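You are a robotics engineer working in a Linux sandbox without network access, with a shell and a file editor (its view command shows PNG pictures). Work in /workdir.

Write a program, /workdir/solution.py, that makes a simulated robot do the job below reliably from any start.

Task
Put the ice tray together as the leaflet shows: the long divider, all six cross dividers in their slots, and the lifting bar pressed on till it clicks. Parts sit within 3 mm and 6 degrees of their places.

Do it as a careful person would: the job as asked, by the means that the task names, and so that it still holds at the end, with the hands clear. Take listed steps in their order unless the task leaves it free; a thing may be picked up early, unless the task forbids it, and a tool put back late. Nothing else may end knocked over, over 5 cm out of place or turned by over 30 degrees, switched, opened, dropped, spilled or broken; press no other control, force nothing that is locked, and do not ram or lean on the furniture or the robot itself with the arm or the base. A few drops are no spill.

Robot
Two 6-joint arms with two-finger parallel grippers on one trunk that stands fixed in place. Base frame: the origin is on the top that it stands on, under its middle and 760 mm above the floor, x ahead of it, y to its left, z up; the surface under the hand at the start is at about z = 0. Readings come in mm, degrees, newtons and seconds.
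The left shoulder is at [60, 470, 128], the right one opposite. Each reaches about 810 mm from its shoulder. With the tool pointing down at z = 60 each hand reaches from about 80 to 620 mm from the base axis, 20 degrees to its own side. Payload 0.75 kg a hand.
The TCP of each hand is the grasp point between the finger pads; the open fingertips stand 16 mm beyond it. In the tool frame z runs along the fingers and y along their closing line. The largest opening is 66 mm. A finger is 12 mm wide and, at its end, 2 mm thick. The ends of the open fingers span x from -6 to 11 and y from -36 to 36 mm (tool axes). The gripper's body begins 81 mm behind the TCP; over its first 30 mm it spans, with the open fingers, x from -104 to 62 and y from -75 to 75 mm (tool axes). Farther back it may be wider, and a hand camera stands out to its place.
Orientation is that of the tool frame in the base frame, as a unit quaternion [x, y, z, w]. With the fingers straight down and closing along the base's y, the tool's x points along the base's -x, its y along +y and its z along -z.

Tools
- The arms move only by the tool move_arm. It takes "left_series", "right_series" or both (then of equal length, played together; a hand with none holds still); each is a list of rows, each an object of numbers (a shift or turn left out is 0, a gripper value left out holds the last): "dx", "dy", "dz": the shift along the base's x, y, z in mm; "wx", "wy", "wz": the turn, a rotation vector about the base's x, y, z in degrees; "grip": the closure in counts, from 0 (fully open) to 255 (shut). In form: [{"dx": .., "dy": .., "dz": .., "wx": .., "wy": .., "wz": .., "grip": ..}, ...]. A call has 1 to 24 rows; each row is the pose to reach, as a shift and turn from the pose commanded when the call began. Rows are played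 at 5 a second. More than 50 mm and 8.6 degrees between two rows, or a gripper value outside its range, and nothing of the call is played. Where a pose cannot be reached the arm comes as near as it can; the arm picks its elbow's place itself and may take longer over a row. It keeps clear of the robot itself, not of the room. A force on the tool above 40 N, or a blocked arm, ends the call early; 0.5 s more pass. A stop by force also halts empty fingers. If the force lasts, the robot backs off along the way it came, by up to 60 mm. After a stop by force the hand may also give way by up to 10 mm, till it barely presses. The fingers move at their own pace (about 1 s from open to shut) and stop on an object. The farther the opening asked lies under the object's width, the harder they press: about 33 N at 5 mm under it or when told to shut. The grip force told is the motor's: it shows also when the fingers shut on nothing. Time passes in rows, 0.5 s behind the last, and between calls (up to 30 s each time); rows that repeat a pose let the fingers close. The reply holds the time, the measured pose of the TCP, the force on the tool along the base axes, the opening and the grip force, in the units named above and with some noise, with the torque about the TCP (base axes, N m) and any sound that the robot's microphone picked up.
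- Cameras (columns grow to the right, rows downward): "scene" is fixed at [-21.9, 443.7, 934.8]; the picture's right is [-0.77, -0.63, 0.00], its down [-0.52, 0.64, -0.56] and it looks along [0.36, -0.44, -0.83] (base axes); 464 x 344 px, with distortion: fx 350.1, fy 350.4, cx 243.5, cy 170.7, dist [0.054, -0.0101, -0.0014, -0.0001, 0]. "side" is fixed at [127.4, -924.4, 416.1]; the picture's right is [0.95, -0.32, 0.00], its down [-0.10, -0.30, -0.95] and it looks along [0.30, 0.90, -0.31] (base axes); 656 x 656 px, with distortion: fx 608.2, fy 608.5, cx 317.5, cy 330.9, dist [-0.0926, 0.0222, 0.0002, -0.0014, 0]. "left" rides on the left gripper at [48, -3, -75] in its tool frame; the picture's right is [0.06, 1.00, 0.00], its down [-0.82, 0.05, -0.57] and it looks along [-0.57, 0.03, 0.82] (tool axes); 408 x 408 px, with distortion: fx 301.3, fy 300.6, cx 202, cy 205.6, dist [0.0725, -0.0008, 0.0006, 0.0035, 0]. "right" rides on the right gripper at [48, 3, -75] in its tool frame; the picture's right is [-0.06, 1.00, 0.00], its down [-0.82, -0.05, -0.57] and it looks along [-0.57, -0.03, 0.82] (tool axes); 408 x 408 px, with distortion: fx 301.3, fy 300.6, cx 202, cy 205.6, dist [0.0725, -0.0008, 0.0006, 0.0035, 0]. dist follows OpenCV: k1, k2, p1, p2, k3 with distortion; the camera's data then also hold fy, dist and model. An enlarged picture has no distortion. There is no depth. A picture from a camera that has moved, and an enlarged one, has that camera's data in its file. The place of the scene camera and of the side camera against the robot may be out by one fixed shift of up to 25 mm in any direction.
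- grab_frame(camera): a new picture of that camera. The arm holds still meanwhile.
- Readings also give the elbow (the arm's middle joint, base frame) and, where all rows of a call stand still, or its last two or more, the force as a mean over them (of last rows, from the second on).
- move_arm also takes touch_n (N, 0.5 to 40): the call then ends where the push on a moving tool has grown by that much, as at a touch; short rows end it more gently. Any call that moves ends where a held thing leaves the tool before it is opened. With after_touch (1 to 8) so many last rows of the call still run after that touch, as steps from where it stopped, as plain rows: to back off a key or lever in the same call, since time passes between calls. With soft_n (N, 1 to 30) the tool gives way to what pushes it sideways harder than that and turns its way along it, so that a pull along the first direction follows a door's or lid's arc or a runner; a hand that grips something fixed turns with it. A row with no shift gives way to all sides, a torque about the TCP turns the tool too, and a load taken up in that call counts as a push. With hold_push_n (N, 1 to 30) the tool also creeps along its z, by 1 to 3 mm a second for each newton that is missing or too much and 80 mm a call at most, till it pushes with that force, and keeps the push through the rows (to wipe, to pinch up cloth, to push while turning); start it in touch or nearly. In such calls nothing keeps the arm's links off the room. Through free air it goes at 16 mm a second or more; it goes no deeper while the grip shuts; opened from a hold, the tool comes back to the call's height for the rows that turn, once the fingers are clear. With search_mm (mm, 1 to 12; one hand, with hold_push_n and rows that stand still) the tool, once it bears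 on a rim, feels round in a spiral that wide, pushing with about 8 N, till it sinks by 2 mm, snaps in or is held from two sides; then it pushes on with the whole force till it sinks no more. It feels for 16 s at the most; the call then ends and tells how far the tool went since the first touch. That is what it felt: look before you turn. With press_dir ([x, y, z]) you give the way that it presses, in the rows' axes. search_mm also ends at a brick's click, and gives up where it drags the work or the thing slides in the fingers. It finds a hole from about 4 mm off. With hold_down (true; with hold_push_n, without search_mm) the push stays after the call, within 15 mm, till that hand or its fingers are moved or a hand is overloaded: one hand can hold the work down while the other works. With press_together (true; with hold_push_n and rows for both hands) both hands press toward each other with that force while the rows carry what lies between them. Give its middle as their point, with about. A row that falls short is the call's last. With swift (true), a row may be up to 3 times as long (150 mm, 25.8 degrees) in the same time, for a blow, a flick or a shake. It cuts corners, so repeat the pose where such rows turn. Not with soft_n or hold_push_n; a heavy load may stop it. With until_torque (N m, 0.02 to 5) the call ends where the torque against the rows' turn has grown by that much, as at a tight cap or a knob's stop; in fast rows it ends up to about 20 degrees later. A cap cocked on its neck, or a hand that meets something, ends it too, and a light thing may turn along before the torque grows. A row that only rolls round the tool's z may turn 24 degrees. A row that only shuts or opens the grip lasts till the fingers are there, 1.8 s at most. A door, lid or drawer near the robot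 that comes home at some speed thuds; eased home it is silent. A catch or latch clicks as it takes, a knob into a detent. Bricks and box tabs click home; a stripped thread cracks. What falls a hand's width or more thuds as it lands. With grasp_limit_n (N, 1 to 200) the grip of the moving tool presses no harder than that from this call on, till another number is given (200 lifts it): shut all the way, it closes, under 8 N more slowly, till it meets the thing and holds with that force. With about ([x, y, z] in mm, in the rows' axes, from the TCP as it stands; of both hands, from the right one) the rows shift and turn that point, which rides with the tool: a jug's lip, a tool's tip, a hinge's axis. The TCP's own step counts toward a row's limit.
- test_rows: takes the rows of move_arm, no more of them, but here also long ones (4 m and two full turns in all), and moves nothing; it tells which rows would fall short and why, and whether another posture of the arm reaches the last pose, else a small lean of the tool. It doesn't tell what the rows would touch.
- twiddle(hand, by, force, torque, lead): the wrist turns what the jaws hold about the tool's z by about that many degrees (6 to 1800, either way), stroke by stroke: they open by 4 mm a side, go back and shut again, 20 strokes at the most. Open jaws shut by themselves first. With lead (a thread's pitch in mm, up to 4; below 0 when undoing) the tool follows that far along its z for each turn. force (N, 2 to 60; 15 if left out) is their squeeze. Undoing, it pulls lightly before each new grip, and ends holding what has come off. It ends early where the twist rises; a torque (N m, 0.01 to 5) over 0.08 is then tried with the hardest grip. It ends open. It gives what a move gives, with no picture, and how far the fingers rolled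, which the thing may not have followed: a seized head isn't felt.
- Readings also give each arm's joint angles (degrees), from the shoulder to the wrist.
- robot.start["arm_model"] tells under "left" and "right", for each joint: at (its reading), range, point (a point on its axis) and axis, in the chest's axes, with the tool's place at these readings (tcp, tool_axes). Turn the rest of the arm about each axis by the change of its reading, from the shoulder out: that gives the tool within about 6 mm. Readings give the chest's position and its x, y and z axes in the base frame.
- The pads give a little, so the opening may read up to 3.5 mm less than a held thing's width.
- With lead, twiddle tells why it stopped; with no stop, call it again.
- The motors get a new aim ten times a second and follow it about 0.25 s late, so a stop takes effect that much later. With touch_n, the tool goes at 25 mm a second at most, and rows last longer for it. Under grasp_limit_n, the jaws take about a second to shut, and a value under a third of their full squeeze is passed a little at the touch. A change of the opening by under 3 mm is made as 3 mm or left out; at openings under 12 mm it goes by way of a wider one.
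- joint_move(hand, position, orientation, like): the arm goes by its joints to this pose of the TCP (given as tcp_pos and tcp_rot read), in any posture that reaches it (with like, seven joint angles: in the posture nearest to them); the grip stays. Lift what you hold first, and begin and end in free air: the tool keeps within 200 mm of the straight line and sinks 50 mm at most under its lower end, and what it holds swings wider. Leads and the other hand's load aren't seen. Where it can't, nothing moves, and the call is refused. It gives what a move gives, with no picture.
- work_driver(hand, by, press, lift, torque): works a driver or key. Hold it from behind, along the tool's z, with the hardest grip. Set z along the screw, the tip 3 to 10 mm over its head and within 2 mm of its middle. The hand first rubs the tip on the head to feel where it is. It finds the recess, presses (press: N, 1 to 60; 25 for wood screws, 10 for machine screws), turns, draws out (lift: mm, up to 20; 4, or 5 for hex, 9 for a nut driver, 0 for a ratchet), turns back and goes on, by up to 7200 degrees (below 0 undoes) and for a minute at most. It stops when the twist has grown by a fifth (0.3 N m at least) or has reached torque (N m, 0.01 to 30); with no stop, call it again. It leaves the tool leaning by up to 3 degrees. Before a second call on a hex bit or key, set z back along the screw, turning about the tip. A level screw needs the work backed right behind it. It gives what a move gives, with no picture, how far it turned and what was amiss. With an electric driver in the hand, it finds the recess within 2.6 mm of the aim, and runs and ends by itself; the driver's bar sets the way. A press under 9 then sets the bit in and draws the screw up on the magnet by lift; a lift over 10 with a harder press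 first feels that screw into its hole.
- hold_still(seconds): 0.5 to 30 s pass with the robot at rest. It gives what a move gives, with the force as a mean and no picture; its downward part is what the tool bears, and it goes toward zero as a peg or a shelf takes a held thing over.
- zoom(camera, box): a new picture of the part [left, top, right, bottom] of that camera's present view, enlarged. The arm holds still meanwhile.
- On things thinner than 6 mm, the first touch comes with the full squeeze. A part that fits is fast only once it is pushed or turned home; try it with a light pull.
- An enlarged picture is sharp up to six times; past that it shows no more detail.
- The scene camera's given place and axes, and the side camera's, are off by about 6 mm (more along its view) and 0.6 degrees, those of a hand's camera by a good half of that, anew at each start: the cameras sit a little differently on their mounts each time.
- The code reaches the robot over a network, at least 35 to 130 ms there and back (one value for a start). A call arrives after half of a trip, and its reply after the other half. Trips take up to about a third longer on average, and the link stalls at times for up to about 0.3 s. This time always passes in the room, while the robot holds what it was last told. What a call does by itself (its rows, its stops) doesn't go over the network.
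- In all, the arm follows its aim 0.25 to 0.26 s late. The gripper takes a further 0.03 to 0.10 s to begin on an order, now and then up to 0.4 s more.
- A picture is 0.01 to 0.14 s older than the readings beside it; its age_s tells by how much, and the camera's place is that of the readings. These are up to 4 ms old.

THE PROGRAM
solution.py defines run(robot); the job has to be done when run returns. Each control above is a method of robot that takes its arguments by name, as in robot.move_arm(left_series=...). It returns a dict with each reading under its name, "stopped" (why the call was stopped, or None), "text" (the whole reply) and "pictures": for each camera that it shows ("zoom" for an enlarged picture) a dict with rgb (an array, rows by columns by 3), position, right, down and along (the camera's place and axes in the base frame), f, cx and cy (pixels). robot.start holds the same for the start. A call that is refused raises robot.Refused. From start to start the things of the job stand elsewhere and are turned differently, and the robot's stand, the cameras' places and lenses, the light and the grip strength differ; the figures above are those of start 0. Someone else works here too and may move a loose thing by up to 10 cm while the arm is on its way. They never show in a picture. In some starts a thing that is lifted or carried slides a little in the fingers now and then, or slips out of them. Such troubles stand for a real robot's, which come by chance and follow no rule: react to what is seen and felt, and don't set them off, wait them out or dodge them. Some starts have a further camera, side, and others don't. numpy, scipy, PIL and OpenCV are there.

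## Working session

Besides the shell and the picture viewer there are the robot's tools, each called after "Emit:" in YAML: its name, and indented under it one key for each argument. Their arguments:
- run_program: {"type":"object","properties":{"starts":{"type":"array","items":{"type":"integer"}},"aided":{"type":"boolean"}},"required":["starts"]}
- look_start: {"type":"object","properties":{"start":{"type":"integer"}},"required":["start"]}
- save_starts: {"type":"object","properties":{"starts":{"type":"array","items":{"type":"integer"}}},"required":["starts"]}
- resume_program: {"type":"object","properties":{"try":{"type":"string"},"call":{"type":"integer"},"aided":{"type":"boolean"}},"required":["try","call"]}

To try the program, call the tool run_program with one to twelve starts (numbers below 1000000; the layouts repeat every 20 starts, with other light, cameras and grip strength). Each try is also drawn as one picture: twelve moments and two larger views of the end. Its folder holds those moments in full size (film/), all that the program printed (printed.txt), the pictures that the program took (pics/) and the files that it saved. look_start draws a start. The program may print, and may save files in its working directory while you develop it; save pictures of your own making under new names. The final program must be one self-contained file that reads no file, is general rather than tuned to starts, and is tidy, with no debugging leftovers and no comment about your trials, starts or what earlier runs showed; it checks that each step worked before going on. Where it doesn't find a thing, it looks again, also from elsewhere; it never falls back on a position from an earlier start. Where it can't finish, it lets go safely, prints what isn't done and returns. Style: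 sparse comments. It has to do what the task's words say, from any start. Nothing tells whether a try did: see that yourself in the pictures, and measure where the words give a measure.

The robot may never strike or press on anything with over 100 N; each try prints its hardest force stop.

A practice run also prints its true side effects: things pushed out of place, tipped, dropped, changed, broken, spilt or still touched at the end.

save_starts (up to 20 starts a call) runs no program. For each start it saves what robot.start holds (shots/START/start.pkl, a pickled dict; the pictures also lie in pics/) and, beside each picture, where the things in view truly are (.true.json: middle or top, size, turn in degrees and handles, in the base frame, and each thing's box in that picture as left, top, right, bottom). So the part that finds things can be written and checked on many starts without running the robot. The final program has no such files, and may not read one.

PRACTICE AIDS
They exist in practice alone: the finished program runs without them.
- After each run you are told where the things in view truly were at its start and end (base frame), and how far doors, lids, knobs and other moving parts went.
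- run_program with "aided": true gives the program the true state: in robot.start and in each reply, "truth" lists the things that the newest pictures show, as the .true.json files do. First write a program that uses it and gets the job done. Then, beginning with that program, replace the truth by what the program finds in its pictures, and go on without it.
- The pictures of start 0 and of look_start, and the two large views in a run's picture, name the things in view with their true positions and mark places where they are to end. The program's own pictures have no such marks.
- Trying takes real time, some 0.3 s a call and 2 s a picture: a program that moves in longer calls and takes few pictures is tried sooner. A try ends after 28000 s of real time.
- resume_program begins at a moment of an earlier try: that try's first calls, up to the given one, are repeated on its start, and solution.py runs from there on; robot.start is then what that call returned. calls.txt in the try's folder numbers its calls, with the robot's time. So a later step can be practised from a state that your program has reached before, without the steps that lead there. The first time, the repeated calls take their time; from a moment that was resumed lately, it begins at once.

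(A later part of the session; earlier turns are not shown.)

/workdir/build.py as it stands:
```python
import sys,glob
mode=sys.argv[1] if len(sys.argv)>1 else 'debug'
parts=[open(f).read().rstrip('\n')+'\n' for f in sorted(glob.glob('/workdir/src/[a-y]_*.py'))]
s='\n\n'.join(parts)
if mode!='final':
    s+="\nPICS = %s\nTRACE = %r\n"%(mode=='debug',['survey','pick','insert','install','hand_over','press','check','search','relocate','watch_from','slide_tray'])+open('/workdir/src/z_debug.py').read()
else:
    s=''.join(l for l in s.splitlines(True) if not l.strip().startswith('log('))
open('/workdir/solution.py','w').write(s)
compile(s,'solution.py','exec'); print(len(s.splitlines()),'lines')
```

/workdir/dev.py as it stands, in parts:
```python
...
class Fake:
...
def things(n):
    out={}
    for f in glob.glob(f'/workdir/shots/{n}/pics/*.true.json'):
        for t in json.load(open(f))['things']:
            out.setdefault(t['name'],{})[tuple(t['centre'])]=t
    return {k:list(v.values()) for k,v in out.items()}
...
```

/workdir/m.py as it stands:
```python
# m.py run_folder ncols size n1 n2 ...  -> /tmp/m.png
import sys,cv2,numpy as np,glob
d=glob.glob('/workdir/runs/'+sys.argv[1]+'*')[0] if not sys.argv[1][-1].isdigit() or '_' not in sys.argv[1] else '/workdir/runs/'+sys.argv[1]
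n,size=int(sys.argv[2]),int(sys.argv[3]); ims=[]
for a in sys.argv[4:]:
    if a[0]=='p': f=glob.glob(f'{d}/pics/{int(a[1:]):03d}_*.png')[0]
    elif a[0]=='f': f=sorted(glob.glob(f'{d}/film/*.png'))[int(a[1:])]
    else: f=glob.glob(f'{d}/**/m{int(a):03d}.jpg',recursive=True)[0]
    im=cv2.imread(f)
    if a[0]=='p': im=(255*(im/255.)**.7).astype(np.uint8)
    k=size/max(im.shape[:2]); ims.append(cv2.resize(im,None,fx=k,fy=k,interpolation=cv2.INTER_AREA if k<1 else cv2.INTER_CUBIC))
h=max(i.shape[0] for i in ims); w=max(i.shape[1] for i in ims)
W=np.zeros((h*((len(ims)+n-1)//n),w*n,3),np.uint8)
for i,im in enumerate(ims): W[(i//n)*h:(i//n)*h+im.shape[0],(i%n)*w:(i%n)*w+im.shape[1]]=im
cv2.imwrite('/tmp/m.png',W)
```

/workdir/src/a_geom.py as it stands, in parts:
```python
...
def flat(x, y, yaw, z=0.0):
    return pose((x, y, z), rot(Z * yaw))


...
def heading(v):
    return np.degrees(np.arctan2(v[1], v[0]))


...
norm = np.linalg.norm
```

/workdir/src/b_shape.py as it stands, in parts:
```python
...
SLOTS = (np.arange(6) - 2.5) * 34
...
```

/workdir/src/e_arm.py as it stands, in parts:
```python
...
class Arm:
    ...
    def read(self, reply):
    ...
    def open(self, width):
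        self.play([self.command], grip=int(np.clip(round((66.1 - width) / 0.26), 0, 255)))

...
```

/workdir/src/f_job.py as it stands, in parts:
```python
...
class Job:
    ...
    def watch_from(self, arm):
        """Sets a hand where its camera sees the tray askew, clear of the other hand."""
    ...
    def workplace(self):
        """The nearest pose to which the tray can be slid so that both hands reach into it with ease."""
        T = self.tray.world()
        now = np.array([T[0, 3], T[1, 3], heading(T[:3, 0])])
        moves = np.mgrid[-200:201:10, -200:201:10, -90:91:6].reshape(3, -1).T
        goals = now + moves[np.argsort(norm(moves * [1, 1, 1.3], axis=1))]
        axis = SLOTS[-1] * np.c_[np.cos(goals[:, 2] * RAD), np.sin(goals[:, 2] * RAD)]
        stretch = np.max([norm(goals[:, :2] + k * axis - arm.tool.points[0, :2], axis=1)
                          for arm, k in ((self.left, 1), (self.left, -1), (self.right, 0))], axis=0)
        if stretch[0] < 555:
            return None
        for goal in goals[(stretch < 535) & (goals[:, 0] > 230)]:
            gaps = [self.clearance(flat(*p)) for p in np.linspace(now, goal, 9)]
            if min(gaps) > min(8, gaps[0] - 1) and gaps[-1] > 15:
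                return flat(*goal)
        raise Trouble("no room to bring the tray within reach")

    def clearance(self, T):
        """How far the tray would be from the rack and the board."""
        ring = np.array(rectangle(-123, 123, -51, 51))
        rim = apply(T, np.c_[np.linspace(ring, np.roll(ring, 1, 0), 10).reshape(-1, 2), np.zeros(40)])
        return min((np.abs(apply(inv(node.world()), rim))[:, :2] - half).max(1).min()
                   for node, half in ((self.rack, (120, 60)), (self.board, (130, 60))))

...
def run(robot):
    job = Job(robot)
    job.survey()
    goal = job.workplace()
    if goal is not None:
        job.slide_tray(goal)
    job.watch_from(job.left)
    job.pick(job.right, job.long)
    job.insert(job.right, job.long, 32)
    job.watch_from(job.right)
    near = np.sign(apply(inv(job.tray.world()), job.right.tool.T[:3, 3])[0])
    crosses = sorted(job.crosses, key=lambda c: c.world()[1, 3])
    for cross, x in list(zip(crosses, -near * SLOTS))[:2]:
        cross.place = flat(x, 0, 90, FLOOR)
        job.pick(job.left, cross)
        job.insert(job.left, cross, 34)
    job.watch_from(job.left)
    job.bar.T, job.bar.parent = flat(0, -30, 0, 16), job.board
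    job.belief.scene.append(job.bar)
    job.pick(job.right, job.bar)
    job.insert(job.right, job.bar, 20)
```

```bash
cd /workdir; python3 - <<'E'
s=open('src/f_job.py').read()
s=s.replace("list(zip(crosses, -near * SLOTS))[:2]","zip(crosses, -near * SLOTS)")
s=s[:s.index("    job.watch_from(job.left)\n    job.bar.T")]
s=s.replace('''        stretch = np.max([norm(goals[:, :2] + k * axis - arm.tool.points[0, :2], axis=1)
                          for arm, k in ((self.left, 1), (self.left, -1), (self.right, 0))], axis=0)
        if stretch[0] < 555:
            return None
        for goal in goals[(stretch < 535) & (goals[:, 0] > 230)]:''','''        stretch = np.max([norm(goals[:, :2] + k * axis - arm.tool.points[0, :2], axis=1)
                          for arm in (self.left, self.right) for k in (1, -1)], axis=0)
        if stretch[0] < 562:
            return None
        for goal in goals[(stretch < 548) & (goals[:, 0] > 235)]:''')
open('src/f_job.py','w').write(s)
E
cat > /tmp/r.py <<'E'
exec(open('/workdir/dev.py').read())
job=Job(Fake(0))
for n in range(20):
    t=things(n)
    for node,k in ((job.tray,'ice tray'),(job.rack,'divider rack'),(job.board,'drying board')): node.T=flat(*t[k][0]['centre'][:2],t[k][0]['yaw'])
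    try:
        g=job.workplace(); print(n,job.tray.T[:2,3],round(heading(job.tray.T[:3,0])),'->',None if g is None else (g[:2,3],round(heading(g[:3,0])),round(job.clearance(g))))
    except Trouble as e: print(n,e)
E
python3 /tmp/r.py; python3 build.py nopics
```

```text
0 [314.  22.] -86 -> (array([254.,  32.]), -20, 77)
1 [270. -20.] -97 -> (array([250., -30.]), -157, 66)
2 [309.  -7.] -106 -> (array([249., -27.]), -160, 72)
3 [341. -41.] 3 -> (array([261., -31.]), 21, 61)
4 [331.  -7.] -59 -> (array([251.,  33.]), -23, 40)
5 [339.  -9.] -135 -> (array([259., -29.]), -159, 69)
6 [342.  77.] 161 -> (array([252.,  27.]), 161, 69)
7 [341. -30.] -37 -> (array([251.,   0.]), -1, 47)
8 [338. -49.] 149 -> (array([248.,  -9.]), -175, 79)
9 [258. -20.] -90 -> (array([248., -30.]), -156, 62)
10 [350. -46.] -25 -> (array([250., -16.]), 11, 65)
11 [327.  18.] -23 -> (array([247.,  18.]), -17, 46)
12 [320. -33.] 71 -> (array([250., -33.]), 23, 66)
13 [333. -20.] -11 -> (array([253.,   0.]), 1, 76)
14 [334.   9.] 157 -> (array([254.,  29.]), 157, 30)
15 [333.  -2.] -25 -> (array([253.,  18.]), -13, 43)
16 [337. -15.] 173 -> (array([257., -25.]), -163, 55)
17 [341. -11.] 87 -> (array([261., -31.]), 21, 68)
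18 [316.   0.] -90 -> (array([256., -30.]), -156, 52)
19 [291. -47.] 17 -> (array([251., -27.]), 17, 65)
1246 lines
```

Emit:
run_program:
  starts: [21,22,23,25,26,27,29,30,32,36]

```text
start 21: the program ran to its end; ended at 412 s after 296 calls; force stops 0; side effects: none; picture: runs/016_start21/film.png
truly, at the start (base frame, mm): ice tray middle [270.0, -20.0, 18.0], turned -97.0 degrees; long divider middle [338.0, -310.0, 31.0], turned -90.0 degrees; cross divider middle [308.0, 355.0, 34.0], turned 0.0 degrees; cross divider middle [308.0, 317.0, 34.0], turned 0.0 degrees; cross divider middle [308.0, 279.0, 34.0], turned 0.0 degrees; cross divider middle [308.0, 241.0, 34.0], turned 0.0 degrees; cross divider middle [308.0, 203.0, 34.0], turned 0.0 degrees; cross divider middle [308.0, 165.0, 34.0], turned 0.0 degrees; lifting bar middle [232.0, -356.0, 11.0], turned 90.0 degrees; divider rack middle [308.0, 260.0, 11.0], turned -90.0 degrees; drying board middle [308.0, -310.0, 11.0], turned -90.0 degrees; coffee mill crank middle [650.0, -14.0, 237.0], turned to 0.0 degrees (shut 0.0, open 360.0); nutcracker lever middle [667.0, 412.0, 200.0], turned to 100.0 degrees (shut 0.0, open 100.0); nutcracker middle [527.0, 412.0, 29.0], turned -90.0 degrees
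truly, at the end (base frame, mm): ice tray middle [258.0, -26.0, 18.0], turned -157.0 degrees; long divider middle [258.0, -25.0, 25.0], turned -157.0 degrees; cross divider middle [337.0, 7.0, 28.0], turned -67.0 degrees; cross divider middle [306.0, -6.0, 28.0], turned -67.0 degrees; cross divider middle [274.0, -19.0, 28.0], turned -67.0 degrees; cross divider middle [243.0, -32.0, 28.0], turned -67.0 degrees; cross divider middle [211.0, -46.0, 28.0], turned -67.0 degrees; cross divider middle [180.0, -59.0, 28.0], turned -67.0 degrees; lifting bar middle [232.0, -356.0, 11.0], turned 90.0 degrees; drying board middle [308.0, -310.0, 11.0], turned -90.0 degrees; divider rack middle [308.0, 263.0, 11.0], turned -90.0 degrees; coffee mill crank middle [650.0, -14.0, 237.0], turned to 0.0 degrees (shut 0.0, open 360.0)
truly, parts that move: coffee mill crank turns from 0 (shut) to 360 (open) degrees: 0 at the start, 0 to 0 on the way, 0 at the end; nutcracker lever turns from 0 (shut) to 100 (open) degrees: 100 at the start, 100 to 100 on the way, 100 at the end

start 22: the program ran to its end; ended at 401 s after 292 calls; force stops 0; side effects: none; picture: runs/016_start22/film.png
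truly, at the start (base frame, mm): ice tray middle [309.0, -7.0, 18.0], turned -106.0 degrees; long divider middle [338.0, -310.0, 31.0], turned -90.0 degrees; cross divider middle [308.0, 355.0, 34.0], turned 0.0 degrees; cross divider middle [308.0, 317.0, 34.0], turned 0.0 degrees; cross divider middle [308.0, 279.0, 34.0], turned 0.0 degrees; cross divider middle [308.0, 241.0, 34.0], turned 0.0 degrees; cross divider middle [308.0, 203.0, 34.0], turned 0.0 degrees; cross divider middle [308.0, 165.0, 34.0], turned 0.0 degrees; lifting bar middle [226.0, -276.0, 12.0], turned -110.0 degrees; divider rack middle [308.0, 260.0, 11.0], turned -90.0 degrees; drying board middle [308.0, -310.0, 11.0], turned -90.0 degrees; coffee mill crank middle [650.0, -14.0, 237.0], turned to 0.0 degrees (shut 0.0, open 360.0); nutcracker lever middle [667.0, 412.0, 200.0], turned to 100.0 degrees (shut 0.0, open 100.0)
truly, at the end (base frame, mm): ice tray middle [264.0, -21.0, 18.0], turned -159.0 degrees; long divider middle [264.0, -21.0, 25.0], turned -159.0 degrees; cross divider middle [343.0, 9.0, 28.0], turned -69.0 degrees; cross divider middle [311.0, -3.0, 28.0], turned -69.0 degrees; cross divider middle [280.0, -16.0, 28.0], turned -69.0 degrees; cross divider middle [248.0, -28.0, 28.0], turned -69.0 degrees; cross divider middle [216.0, -40.0, 28.0], turned -69.0 degrees; cross divider middle [184.0, -52.0, 28.0], turned -69.0 degrees; lifting bar middle [226.0, -276.0, 12.0], turned -110.0 degrees; divider rack middle [308.0, 257.0, 11.0], turned -90.0 degrees; drying board middle [307.0, -310.0, 11.0], turned -90.0 degrees; coffee mill crank middle [650.0, -14.0, 237.0], turned to 0.0 degrees (shut 0.0, open 360.0)
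truly, parts that move: coffee mill crank turns from 0 (shut) to 360 (open) degrees: 0 at the start, 0 to 0 on the way, 0 at the end; nutcracker lever turns from 0 (shut) to 100 (open) degrees: 100 at the start, 100 to 100 on the way, 100 at the end

start 23: the program ran to its end; ended at 402 s after 312 calls; force stops 0; side effects: none; picture: runs/016_start23/film.png
truly, at the start (base frame, mm): ice tray middle [341.0, -41.0, 18.0], turned 3.0 degrees; long divider middle [333.0, -313.0, 31.0], turned -88.0 degrees; cross divider middle [306.0, 335.0, 34.0], turned 2.0 degrees; cross divider middle [307.0, 297.0, 34.0], turned 2.0 degrees; cross divider middle [309.0, 259.0, 34.0], turned 2.0 degrees; cross divider middle [310.0, 222.0, 34.0], turned 2.0 degrees; cross divider middle [311.0, 184.0, 34.0], turned 2.0 degrees; cross divider middle [312.0, 146.0, 34.0], turned 2.0 degrees; lifting bar middle [231.0, -361.0, 12.0], turned 92.0 degrees; coffee mill crank middle [650.0, -14.0, 237.0], turned to 0.0 degrees (shut 0.0, open 360.0); divider rack middle [309.0, 240.0, 11.0], turned -88.0 degrees; drying board middle [303.0, -314.0, 11.0], turned -88.0 degrees; ice tray leaflet middle [646.0, -271.0, 133.0], turned -85.0 degrees
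truly, at the end (base frame, mm): ice tray middle [259.0, -23.0, 18.0], turned 19.0 degrees; long divider middle [259.0, -23.0, 25.0], turned -161.0 degrees; cross divider middle [339.0, 5.0, 28.0], turned -71.0 degrees; cross divider middle [307.0, -6.0, 28.0], turned -71.0 degrees; cross divider middle [275.0, -17.0, 28.0], turned -71.0 degrees; cross divider middle [243.0, -29.0, 28.0], turned -71.0 degrees; cross divider middle [211.0, -40.0, 28.0], turned -70.0 degrees; cross divider middle [178.0, -51.0, 28.0], turned -71.0 degrees; lifting bar middle [231.0, -361.0, 12.0], turned 92.0 degrees; divider rack middle [309.0, 242.0, 11.0], turned -88.0 degrees; drying board middle [303.0, -314.0, 11.0], turned -88.0 degrees; coffee mill crank middle [650.0, -14.0, 237.0], turned to 0.0 degrees (shut 0.0, open 360.0); ice tray leaflet middle [646.0, -271.0, 133.0], turned -85.0 degrees
truly, parts that move: coffee mill crank turns from 0 (shut) to 360 (open) degrees: 0 at the start, 0 to 0 on the way, 0 at the end; nutcracker lever turns from 0 (shut) to 100 (open) degrees: 100 at the start, 100 to 100 on the way, 100 at the end

start 25: the program ran to its end; ended at 398 s after 286 calls; force stops 0; side effects: none; picture: runs/016_start25/film.png
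truly, at the start (base frame, mm): ice tray middle [339.0, -9.0, 18.0], turned -135.0 degrees; long divider middle [338.0, -310.0, 31.0], turned -90.0 degrees; cross divider middle [308.0, 355.0, 34.0], turned 0.0 degrees; cross divider middle [308.0, 317.0, 34.0], turned 0.0 degrees; cross divider middle [308.0, 279.0, 34.0], turned 0.0 degrees; cross divider middle [308.0, 241.0, 34.0], turned 0.0 degrees; cross divider middle [308.0, 203.0, 34.0], turned 0.0 degrees; cross divider middle [308.0, 165.0, 34.0], turned 0.0 degrees; lifting bar middle [278.0, -310.0, 34.0], turned -90.0 degrees; divider rack middle [308.0, 260.0, 11.0], turned -90.0 degrees; coffee mill crank middle [650.0, -14.0, 237.0], turned to 0.0 degrees (shut 0.0, open 360.0); drying board middle [308.0, -310.0, 11.0], turned -90.0 degrees; crisper box middle [475.0, 556.0, 86.0], turned -90.0 degrees; nutcracker lever middle [667.0, 412.0, 200.0], turned to 100.0 degrees (shut 0.0, open 100.0); nutcracker middle [527.0, 412.0, 29.0], turned -90.0 degrees; ice tray leaflet middle [631.0, -353.0, 133.0], turned -87.0 degrees
truly, at the end (base frame, mm): ice tray middle [258.0, -34.0, 18.0], turned -159.0 degrees; long divider middle [258.0, -34.0, 25.0], turned -158.0 degrees; cross divider middle [337.0, -3.0, 28.0], turned -69.0 degrees; cross divider middle [305.0, -16.0, 28.0], turned -69.0 degrees; cross divider middle [274.0, -28.0, 28.0], turned -69.0 degrees; cross divider middle [242.0, -41.0, 28.0], turned -69.0 degrees; cross divider middle [210.0, -53.0, 28.0], turned -69.0 degrees; cross divider middle [179.0, -65.0, 28.0], turned -69.0 degrees; lifting bar middle [278.0, -310.0, 34.0], turned -90.0 degrees; drying board middle [308.0, -310.0, 11.0], turned -90.0 degrees; divider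 rack middle [305.0, 270.0, 11.0], turned -92.0 degrees; coffee mill crank middle [650.0, -14.0, 237.0], turned to 0.0 degrees (shut 0.0, open 360.0); folded white t-shirt middle [271.0, -370.0, -174.0], turned -89.0 degrees; folded blue t-shirt middle [266.0, -376.0, -195.0], turned -91.0 degrees
truly, parts that move: coffee mill crank turns from 0 (shut) to 360 (open) degrees: 0 at the start, 0 to 0 on the way, 0 at the end; nutcracker lever turns from 0 (shut) to 100 (open) degrees: 100 at the start, 100 to 100 on the way, 100 at the end

start 26: the program ran to its end; ended at 443 s after 306 calls; force stops 0; side effects: none; picture: runs/016_start26/film.png
truly, at the start (base frame, mm): ice tray middle [342.0, 77.0, 18.0], turned 161.0 degrees; long divider middle [338.0, -260.0, 31.0], turned -90.0 degrees; cross divider middle [308.0, 405.0, 34.0], turned 0.0 degrees; cross divider middle [308.0, 367.0, 34.0], turned 0.0 degrees; cross divider middle [308.0, 329.0, 34.0], turned 0.0 degrees; cross divider middle [308.0, 291.0, 34.0], turned 0.0 degrees; cross divider middle [308.0, 253.0, 34.0], turned 0.0 degrees; cross divider middle [308.0, 215.0, 34.0], turned 0.0 degrees; lifting bar middle [278.0, -260.0, 34.0], turned -90.0 degrees; drying board middle [308.0, -260.0, 11.0], turned -90.0 degrees; nutcracker lever middle [667.0, 462.0, 200.0], turned to 100.0 degrees (shut 0.0, open 100.0); crisper box middle [475.0, 606.0, 86.0], turned -90.0 degrees; divider rack middle [308.0, 310.0, 11.0], turned -90.0 degrees; nutcracker middle [527.0, 462.0, 29.0], turned -90.0 degrees; ice tray leaflet middle [656.0, -203.0, 133.0], turned -87.0 degrees
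truly, at the end (base frame, mm): ice tray middle [251.0, 30.0, 18.0], turned 162.0 degrees; long divider middle [251.0, 30.0, 25.0], turned -18.0 degrees; cross divider middle [170.0, 56.0, 28.0], turned -109.0 degrees; cross divider middle [202.0, 46.0, 28.0], turned -109.0 degrees; cross divider middle [235.0, 35.0, 28.0], turned -109.0 degrees; cross divider middle [267.0, 24.0, 28.0], turned -108.0 degrees; cross divider middle [300.0, 13.0, 28.0], turned -108.0 degrees; cross divider middle [332.0, 3.0, 28.0], turned -108.0 degrees; lifting bar middle [277.0, -260.0, 34.0], turned -90.0 degrees; drying board middle [307.0, -260.0, 11.0], turned -90.0 degrees; divider rack middle [308.0, 310.0, 11.0], turned -90.0 degrees; ice tray leaflet middle [656.0, -203.0, 133.0], turned -87.0 degrees; coffee mill crank middle [650.0, 36.0, 237.0], turned to 0.0 degrees (shut 0.0, open 360.0)
truly, parts that move: nutcracker lever turns from 0 (shut) to 100 (open) degrees: 100 at the start, 100 to 100 on the way, 100 at the end; coffee mill crank turns from 0 (shut) to 360 (open) degrees: 0 at the start, 0 to 0 on the way, 0 at the end

start 27: the program ran to its end; ended at 372 s after 273 calls; force stops 0; side effects: none; picture: runs/016_start27/film.png
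truly, at the start (base frame, mm): ice tray middle [341.0, -30.0, 18.0], turned -37.0 degrees; long divider middle [330.0, -294.0, 31.0], turned -90.0 degrees; cross divider middle [283.0, 320.0, 34.0], turned 4.0 degrees; cross divider middle [286.0, 282.0, 34.0], turned 4.0 degrees; cross divider middle [289.0, 244.0, 34.0], turned 4.0 degrees; cross divider middle [292.0, 206.0, 34.0], turned 4.0 degrees; cross divider middle [295.0, 169.0, 34.0], turned 4.0 degrees; cross divider middle [298.0, 131.0, 34.0], turned 4.0 degrees; lifting bar middle [270.0, -294.0, 34.0], turned -90.0 degrees; divider rack middle [290.0, 225.0, 11.0], turned -86.0 degrees; drying board middle [300.0, -294.0, 11.0], turned -90.0 degrees; coffee mill crank middle [650.0, -14.0, 237.0], turned to 0.0 degrees (shut 0.0, open 360.0); ice tray leaflet middle [634.0, -319.0, 133.0], turned -82.0 degrees; nutcracker lever middle [667.0, 412.0, 200.0], turned to 100.0 degrees (shut 0.0, open 100.0)
truly, at the end (base frame, mm): ice tray middle [261.0, 19.0, 18.0], turned -13.0 degrees; long divider middle [260.0, 19.0, 25.0], turned -13.0 degrees; cross divider middle [344.0, 0.0, 28.0], turned -103.0 degrees; cross divider middle [310.0, 8.0, 28.0], turned -103.0 degrees; cross divider middle [277.0, 15.0, 28.0], turned -103.0 degrees; cross divider middle [244.0, 23.0, 28.0], turned -103.0 degrees; cross divider middle [211.0, 30.0, 28.0], turned -103.0 degrees; cross divider middle [178.0, 38.0, 28.0], turned -103.0 degrees; lifting bar middle [270.0, -294.0, 34.0], turned -90.0 degrees; divider rack middle [290.0, 229.0, 11.0], turned -85.0 degrees; coffee mill crank middle [650.0, -14.0, 237.0], turned to 0.0 degrees (shut 0.0, open 360.0); drying board middle [300.0, -294.0, 11.0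], turned -90.0 degrees; ice tray leaflet middle [634.0, -319.0, 133.0], turned -82.0 degrees
truly, parts that move: coffee mill crank turns from 0 (shut) to 360 (open) degrees: 0 at the start, 0 to 0 on the way, 0 at the end; nutcracker lever turns from 0 (shut) to 100 (open) degrees: 100 at the start, 100 to 100 on the way, 100 at the end

start 29: the program ran to its end; ended at 401 s after 291 calls; force stops 0; side effects: none; picture: runs/016_start29/film.png
truly, at the start (base frame, mm): ice tray middle [258.0, -20.0, 18.0], turned -90.0 degrees; long divider middle [276.0, -311.0, 31.0], turned -86.0 degrees; cross divider middle [258.0, 345.0, 34.0], turned 1.0 degrees; cross divider middle [259.0, 307.0, 34.0], turned 1.0 degrees; cross divider middle [259.0, 269.0, 34.0], turned 1.0 degrees; cross divider middle [260.0, 231.0, 34.0], turned 1.0 degrees; cross divider middle [260.0, 193.0, 34.0], turned 1.0 degrees; cross divider middle [261.0, 155.0, 34.0], turned 1.0 degrees; lifting bar middle [316.0, -328.0, 13.0], turned 94.0 degrees; divider rack middle [259.0, 250.0, 11.0], turned -89.0 degrees; coffee mill crank middle [600.0, -14.0, 237.0], turned to 0.0 degrees (shut 0.0, open 360.0); nutcracker lever middle [617.0, 412.0, 200.0], turned to 100.0 degrees (shut 0.0, open 100.0); nutcracker middle [477.0, 412.0, 29.0], turned -90.0 degrees; drying board middle [246.0, -313.0, 11.0], turned -86.0 degrees; crisper box middle [493.0, 572.0, 86.0], turned -90.0 degrees; ice tray leaflet middle [599.0, -308.0, 133.0], turned -86.0 degrees
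truly, at the end (base frame, mm): ice tray middle [257.0, -29.0, 18.0], turned -162.0 degrees; long divider middle [257.0, -29.0, 25.0], turned -162.0 degrees; cross divider middle [338.0, -3.0, 28.0], turned -72.0 degrees; cross divider middle [305.0, -14.0, 28.0], turned -72.0 degrees; cross divider middle [273.0, -24.0, 28.0], turned -72.0 degrees; cross divider middle [241.0, -35.0, 28.0], turned -72.0 degrees; cross divider middle [208.0, -45.0, 28.0], turned -72.0 degrees; cross divider middle [176.0, -56.0, 28.0], turned -72.0 degrees; lifting bar middle [316.0, -328.0, 13.0], turned 94.0 degrees; drying board middle [246.0, -313.0, 11.0], turned -86.0 degrees; divider rack middle [260.0, 255.0, 11.0], turned -89.0 degrees; coffee mill crank middle [600.0, -14.0, 237.0], turned to 0.0 degrees (shut 0.0, open 360.0); ice tray leaflet middle [599.0, -308.0, 133.0], turned -86.0 degrees
truly, parts that move: coffee mill crank turns from 0 (shut) to 360 (open) degrees: 0 at the start, 0 to 0 on the way, 0 at the end; nutcracker lever turns from 0 (shut) to 100 (open) degrees: 100 at the start, 100 to 100 on the way, 100 at the end

start 30: the program ran to its end; ended at 398 s after 306 calls; force stops 0; side effects: none; picture: runs/016_start30/film.png
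truly, at the start (base frame, mm): ice tray middle [350.0, -46.0, 18.0], turned -25.0 degrees; long divider middle [333.0, -359.0, 31.0], turned -90.0 degrees; cross divider middle [296.0, 336.0, 34.0], turned 1.0 degrees; cross divider middle [297.0, 298.0, 34.0], turned 1.0 degrees; cross divider middle [297.0, 260.0, 34.0], turned 1.0 degrees; cross divider middle [298.0, 222.0, 34.0], turned 1.0 degrees; cross divider middle [299.0, 184.0, 34.0], turned 1.0 degrees; cross divider middle [299.0, 146.0, 34.0], turned 1.0 degrees; lifting bar middle [306.0, -348.0, 22.0], turned -89.0 degrees; divider rack middle [298.0, 241.0, 11.0], turned -89.0 degrees; nutcracker middle [527.0, 412.0, 29.0], turned -90.0 degrees; nutcracker lever middle [667.0, 412.0, 200.0], turned to 100.0 degrees (shut 0.0, open 100.0); crisper box middle [475.0, 556.0, 86.0], turned -90.0 degrees; coffee mill crank middle [650.0, -14.0, 237.0], turned to 0.0 degrees (shut 0.0, open 360.0); drying board middle [302.0, -359.0, 11.0], turned -90.0 degrees
truly, at the end (base frame, mm): ice tray middle [260.0, -9.0, 18.0], turned 10.0 degrees; long divider middle [261.0, -9.0, 25.0], turned 10.0 degrees; cross divider middle [344.0, 4.0, 28.0], turned -80.0 degrees; cross divider middle [311.0, -1.0, 28.0], turned -80.0 degrees; cross divider middle [277.0, -7.0, 28.0], turned -80.0 degrees; cross divider middle [244.0, -12.0, 28.0], turned -80.0 degrees; cross divider middle [210.0, -18.0, 28.0], turned -80.0 degrees; cross divider middle [177.0, -23.0, 28.0], turned -80.0 degrees; lifting bar middle [313.0, -345.0, 23.0], turned -90.0 degrees; divider rack middle [298.0, 243.0, 11.0], turned -89.0 degrees; drying board middle [304.0, -357.0, 11.0], turned -90.0 degrees; coffee mill crank middle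 [650.0, -14.0, 237.0], turned to 0.0 degrees (shut 0.0, open 360.0); ice tray leaflet middle [619.0, -335.0, 133.0], turned -95.0 degrees
truly, parts that move: nutcracker lever turns from 0 (shut) to 100 (open) degrees: 100 at the start, 100 to 100 on the way, 100 at the end; coffee mill crank turns from 0 (shut) to 360 (open) degrees: 0 at the start, 0 to 0 on the way, 0 at the end

start 32: the program ran to its end; ended at 407 s after 283 calls; force stops 0; side effects: none; picture: runs/016_start32/film.png
truly, at the start (base frame, mm): ice tray middle [320.0, -33.0, 18.0], turned 71.0 degrees; long divider middle [338.0, -310.0, 31.0], turned -90.0 degrees; cross divider middle [296.0, 356.0, 34.0], turned 2.0 degrees; cross divider middle [297.0, 318.0, 34.0], turned 2.0 degrees; cross divider middle [298.0, 280.0, 34.0], turned 2.0 degrees; cross divider middle [299.0, 242.0, 34.0], turned 2.0 degrees; cross divider middle [300.0, 204.0, 34.0], turned 2.0 degrees; cross divider middle [300.0, 166.0, 34.0], turned 2.0 degrees; lifting bar middle [250.0, -381.0, 16.0], turned -87.0 degrees; divider rack middle [298.0, 261.0, 11.0], turned -88.0 degrees; drying board middle [308.0, -310.0, 11.0], turned -90.0 degrees; coffee mill crank middle [650.0, -14.0, 237.0], turned to 0.0 degrees (shut 0.0, open 360.0); nutcracker lever middle [667.0, 412.0, 200.0], turned to 100.0 degrees (shut 0.0, open 100.0); nutcracker middle [527.0, 412.0, 29.0], turned -90.0 degrees; crisper box middle [475.0, 556.0, 86.0], turned -90.0 degrees; ice tray leaflet middle [623.0, -285.0, 133.0], turned -94.0 degrees
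truly, at the end (base frame, mm): ice tray middle [253.0, -45.0, 18.0], turned 19.0 degrees; long divider middle [253.0, -45.0, 25.0], turned -161.0 degrees; cross divider middle [334.0, -18.0, 28.0], turned -71.0 degrees; cross divider middle [301.0, -28.0, 28.0], turned -71.0 degrees; cross divider middle [269.0, -39.0, 28.0], turned -71.0 degrees; cross divider middle [237.0, -50.0, 28.0], turned -71.0 degrees; cross divider middle [205.0, -62.0, 28.0], turned -71.0 degrees; cross divider middle [173.0, -72.0, 28.0], turned -71.0 degrees; lifting bar middle [250.0, -381.0, 16.0], turned -87.0 degrees; drying board middle [308.0, -310.0, 11.0], turned -90.0 degrees; divider rack middle [298.0, 259.0, 11.0], turned -88.0 degrees; coffee mill crank middle [650.0, -14.0, 237.0], turned to 0.0 degrees (shut 0.0, open 360.0); ice tray leaflet middle [623.0, -285.0, 133.0], turned -94.0 degrees
truly, parts that move: coffee mill crank turns from 0 (shut) to 360 (open) degrees: 0 at the start, 0 to 0 on the way, 0 at the end; nutcracker lever turns from 0 (shut) to 100 (open) degrees: 100 at the start, 100 to 100 on the way, 100 at the end

start 36: the program ran to its end; ended at 397 s after 290 calls; force stops 0; side effects: none; picture: runs/016_start36/film.png
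truly, at the start (base frame, mm): ice tray middle [337.0, -15.0, 18.0], turned 173.0 degrees; long divider middle [329.0, -288.0, 31.0], turned -94.0 degrees; cross divider middle [310.0, 352.0, 34.0], turned 2.0 degrees; cross divider middle [311.0, 314.0, 34.0], turned 2.0 degrees; cross divider middle [313.0, 276.0, 34.0], turned 2.0 degrees; cross divider middle [314.0, 238.0, 34.0], turned 2.0 degrees; cross divider middle [315.0, 200.0, 34.0], turned 2.0 degrees; cross divider middle [317.0, 162.0, 34.0], turned 2.0 degrees; lifting bar middle [300.0, -300.0, 16.0], turned -94.0 degrees; divider rack middle [313.0, 257.0, 11.0], turned -88.0 degrees; drying board middle [299.0, -286.0, 11.0], turned -94.0 degrees; coffee mill crank middle [650.0, -14.0, 237.0], turned to 0.0 degrees (shut 0.0, open 360.0); nutcracker lever middle [667.0, 412.0, 200.0], turned to 100.0 degrees (shut 0.0, open 100.0)
truly, at the end (base frame, mm): ice tray middle [258.0, -16.0, 18.0], turned -175.0 degrees; long divider middle [258.0, -16.0, 25.0], turned 5.0 degrees; cross divider middle [343.0, -9.0, 28.0], turned -85.0 degrees; cross divider middle [309.0, -12.0, 28.0], turned -86.0 degrees; cross divider middle [275.0, -15.0, 28.0], turned -85.0 degrees; cross divider middle [241.0, -17.0, 28.0], turned -86.0 degrees; cross divider middle [207.0, -20.0, 28.0], turned -86.0 degrees; cross divider middle [173.0, -23.0, 28.0], turned -85.0 degrees; lifting bar middle [300.0, -300.0, 16.0], turned -94.0 degrees; divider rack middle [313.0, 258.0, 11.0], turned -88.0 degrees; drying board middle [299.0, -286.0, 11.0], turned -94.0 degrees; coffee mill crank middle [650.0, -14.0, 237.0], turned to 0.0 degrees (shut 0.0, open 360.0); ice tray leaflet middle [623.0, -322.0, 133.0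], turned -87.0 degrees
truly, parts that move: coffee mill crank turns from 0 (shut) to 360 (open) degrees: 0 at the start, 0 to 0 on the way, 0 at the end; nutcracker lever turns from 0 (shut) to 100 (open) degrees: 100 at the start, 100 to 100 on the way, 100 at the end
```

```bash
cd /workdir && wc -l src/*.py build.py m.py dev.py && cat src/a_geom.py src/b_shape.py
```

```text
   78 src/a_geom.py
  176 src/b_shape.py
  281 src/c_vision.py
   74 src/d_belief.py
  237 src/e_arm.py
  266 src/f_job.py
  131 src/z_debug.py
   10 build.py
   15 m.py
   42 dev.py
 1310 total
"""Assembles the ice tray: long divider, six cross dividers, lifting bar.

One hand carries a part while the other hand's camera watches. Edge models of
the parts are fitted to the pictures, and the carrying hand is steered by that.
Units: mm, degrees, newtons.
"""
import cv2
import numpy as np
from scipy.spatial.transform import Rotation

X, Y, Z = np.eye(3)
DOWN = np.diag([-1.0, 1.0, -1.0])
RAD = np.pi / 180


# ---------------------------------------------------------------- poses

def rot(vector):
    return cv2.Rodrigues(np.asarray(vector, float) * RAD)[0]


def rotvec(R):
    return Rotation.from_matrix(R).as_rotvec(degrees=True)


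def pose(p=(0, 0, 0), R=None):
    T = np.eye(4)
    T[:3, 3] = p
    if R is not None:
        T[:3, :3] = R
    return T


def inv(T):
    return pose(-T[:3, :3].T @ T[:3, 3], T[:3, :3].T)


def twist(v):
    return pose(v[:3], rot(v[3:]))


def untwist(T):
    return np.r_[T[:3, 3], rotvec(T[:3, :3])]


def adjoint(T):
    """Carries a small twist from the frame T into the frame that T is given in."""
    R = T[:3, :3]
    return np.block([[R, RAD * np.cross(T[:3, 3], R.T).T], [np.zeros((3, 3)), R]])


def apply(T, points):
    return np.asarray(points, float) @ T[:3, :3].T + T[:3, 3]


def flat(x, y, yaw, z=0.0):
    return pose((x, y, z), rot(Z * yaw))


def raised(T, height):
    return pose(Z * height) @ T


def heading(v):
    return np.degrees(np.arctan2(v[1], v[0]))


def wrap(angle, period=360.0):
    return (angle + period / 2) % period - period / 2


def unit(v):
    return v / np.maximum(np.linalg.norm(v, axis=-1, keepdims=True), 1e-9)


norm = np.linalg.norm


# ---------------------------------------------------------------- shapes

PALE, BLUE, RED, WOOD, ANY = range(5)


class Shape:
    """Edges to look for, convex solids that hide them, and points on the faces."""

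    def __init__(self):
        self.edges, self.solids, self.skin = [], [], []

    def edge(self, a, b, colour, radius=0.0, out=(0, 0, 0), cone=-1.0):
        """A rounded edge shows as an outline only where that faces within cone of out."""
        for side in (1, -1) if radius else (0,):
            self.edges.append(np.r_[a, b, radius * side, out, cone, colour])

    def slab(self, x0, x1, low, high, y0, y1, T):
        """A solid between x0 and x1 under the line high and over the line low."""
        planes = [(-1, 0, 0, x0), (1, 0, 0, -x1), (0, -1, 0, y0), (0, 1, 0, -y1)]
        for (z0, z1), sign in ((low, -1), (high, 1)):
            slope = (z1 - z0) / (x1 - x0)
            planes.append(sign * np.array([-slope, 0, 1, slope * x0 - z0]) / np.hypot(slope, 1))
        self.solids.append(np.array(planes, float) @ inv(T))

    def box(self, low, high, T=np.eye(4)):
        self.slab(low[0], high[0], (low[2],) * 2, (high[2],) * 2, low[1], high[1], T)

    def prism(self, outline, y0, y1, colour, T=np.eye(4), faces=(0, 1), skin=0.0):
        """An outline in x and z, drawn out along y."""
        P = np.array(outline, float)
        sides = list(zip(P, np.roll(P, -1, 0)))
        for a, b in sides:
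            for y in np.array([y0, y1])[list(faces)]:
                self.edge(apply(T, (a[0], y, a[1])), apply(T, (b[0], y, b[1])), colour)
            self.edge(apply(T, (a[0], y0, a[1])), apply(T, (a[0], y1, a[1])), colour)
        cuts = np.unique(P[:, 0].round(4))
        for x0, x1 in zip(cuts, cuts[1:]):
            lines = sorted((tuple(a[1] + (b[1] - a[1]) * (np.array([x0, x1]) - a[0]) / (b[0] - a[0]))
                            for a, b in sides if min(a[0], b[0]) < (x0 + x1) / 2 < max(a[0], b[0])), key=sum)
            for low, high in zip(lines[::2], lines[1::2]):
                self.slab(x0, x1, low, high, y0, y1, T)
        if skin:
            ring = P.astype(np.float32)
            for x in np.arange(P[:, 0].min() + 2, P[:, 0].max(), skin):
                for z in np.arange(P[:, 1].min() + 2, P[:, 1].max(), skin):
                    if cv2.pointPolygonTest(ring, (x, z), True) > 1.4:
                        self.skin += [np.r_[apply(T, (x, y, z)), colour] for y in (y0, y1)]

    def rounded_box(self, low, high, r, colour, T=np.eye(4)):
        corner = np.array([low, high], float) + [[r], [-r]]
        for axis in range(3):
            j, k = (axis + 1) % 3, (axis + 2) % 3
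            for m in (0, 1):
                for n in (0, 1):
                    ends, out = corner.copy(), np.zeros(3)
                    ends[:, j], ends[:, k] = corner[m, j], corner[n, k]
                    out[j], out[k] = 2 * m - 1, 2 * n - 1
                    self.edge(*apply(T, ends), colour, r, T[:3, :3] @ unit(out), 0.7)
        self.box(corner[0] - 0.65 * r, corner[1] + 0.65 * r, T)

    def frustum(self, tip, base, colour):
        """A solid between two rectangles, each given by its corners in order."""
        corners = np.vstack([tip, base])
        planes = []
        for face in [(0, 1, 2), (4, 5, 6)] + [(k, (k + 1) % 4, k + 4) for k in range(4)]:
            a, b, c = corners[list(face)]
            normal = unit(np.cross(b - a, c - a))
            normal *= np.sign(normal @ (a - corners.mean(0)))
            planes.append(np.r_[normal, -normal @ a])
        self.solids.append(planes)
        for k in range(4):
            self.edge(tip[k], tip[(k + 1) % 4], colour)
            self.edge(tip[k], base[k], colour)

    def done(self, spacing=1.5):
        self.edges, self.solids = np.array(self.edges).reshape(-1, 12), np.array(self.solids, np.float32)
        self.skin = np.array(self.skin).reshape(-1, 4)
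        length = norm(self.edges[:, 3:6] - self.edges[:, :3], axis=1)
        counts = np.maximum((length / spacing).round().astype(int), 1)
        self.owner = np.repeat(np.arange(len(counts)), counts)
        self.along = np.concatenate([[]] + [(np.arange(n) + 0.5) / n for n in counts])
        self.span = (length / counts)[self.owner]
        return self


def mirrored(half):
    return half + [(-x, z) for x, z in half[::-1]]


def rectangle(x0, x1, y0, y1):
    return [(x0, y0), (x1, y0), (x1, y1), (x0, y1)]


# Each thing has its origin under its middle, x along its length and z up.
FLOOR = 4.0
SLOTS = (np.arange(6) - 2.5) * 34
RACK_SLOTS = (np.arange(6) - 2.5) * 38


def tray_shape():
    s = Shape()
    walls = [(121.8, 49.6, 44.15, 48.3, SLOTS), (49.6, 121.8, 115.1, 120.1, [0])] * 2
    for k, (length, rim, front, wall, slots) in enumerate(walls):
        T = flat(0, 0, 90 * k)
        s.edge(*apply(T, [(5 - length, rim, 34.8), (length - 5, rim, 34.8)]), PALE, 1.2, Z, -0.1)
        s.box((-length, rim - 0.85, 0), (length, rim + 0.85, 35.6), T)
        for x in slots:
            for side in (1, -1):
                inner, outer = x + 1.75 * side, x + 5.1 * side
                rib = [(inner, FLOOR), (outer, FLOOR), (outer, 33.7), (inner, 28.4)]
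                s.prism(rib, front, wall, PALE, T, faces=(0,))
                s.edge(*apply(T, [(outer, wall, 33.7), (inner, wall, 28.4)]), PALE)
    s.box((-121.8, -49.6, 0), (121.8, 49.6, FLOOR - 0.3))
    return s.done()


def long_shape():
    half = [(114.5, 0), (119.5, 5), (119.5, 42), (110.7, 42), (108.2, 37.3), (108.2, 34)]
    for x in SLOTS[:2:-1]:
        half += [(x + 3.5, 34), (x + 1.75, 30), (x + 1.75, 17), (x - 1.75, 17), (x - 1.75, 30), (x - 3.5, 34)]
    s = Shape()
    s.prism(mirrored(half), -1.5, 1.5, PALE, skin=6)
    return s.done()


def cross_shape():
    half = [(1.85, 17.2), (1.85, 4.5), (4, 0), (42.6, 0), (47.3, 4.8), (47.3, 44.5), (44.5, 47.7),
            (10.3, 47.7), (7.5, 42.7), (7.5, 26.7)]
    s = Shape()
    s.prism(mirrored(half), -1.5, 1.5, BLUE, skin=5)
    return s.done()


def bar_shape():
    s = Shape()
    s.prism(mirrored([(1.7, 6), (1.7, 3.5), (3.7, 0), (6, 0), (6, 10.2)]), -108, 108, ANY, flat(0, 0, 90))
    s.box((-108, -6, 6), (108, 6, 10.2))
    s.rounded_box((-43, -5.9, 8), (43, 5.9, 36.4), 3, RED)
    for x in np.arange(-38, 39, 5):
        s.skin += [(x, y, z, RED) for y in (-5.9, 5.9) for z in (15, 20, 26, 32)] + [(x, 0, 36.4, RED)]
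    return s.done()


def rack_shape():
    s = Shape()
    s.rounded_box((-120, -60, 0), (120, 60, 10), 1.9, WOOD)
    for x in RACK_SLOTS:
        for x0 in (x + 2, x - 7.8):
            s.prism(rectangle(x0, x0 + 5.8, 10, 21.2), -44.6, 44.6, WOOD)
    return s.done(2.5)


def board_shape():
    s = Shape()
    s.rounded_box((-130, -60, 0), (130, 60, 10), 1.9, WOOD)
    for y0 in (31.9, 22.2):
        s.prism(rectangle(-90, 90, 10, 21.2), y0, y0 + 5.9, WOOD)
    s.prism(rectangle(-72, 72, 10, 21.6), -31.4, -28.6, WOOD)
    return s.done(2.5)


def finger_shape(side):
    s = Shape()
    tip = np.c_[rectangle(-1.8, 8.2, 0.33 * side, 1.8 * side), [16] * 4]
    base = np.c_[rectangle(-13.8, 21.35, 1.66 * side, 20 * side), [-40] * 4]
    s.frustum(tip, base, ANY)
    s.box((-20, min(3 * side, 28 * side), -81), (27, max(3 * side, 28 * side), -42))
    return s.done(1.0)


def palm_shape():
    s = Shape()
    s.box((-60, -75, -140), (62, 75, -88))
    return s.done()
```

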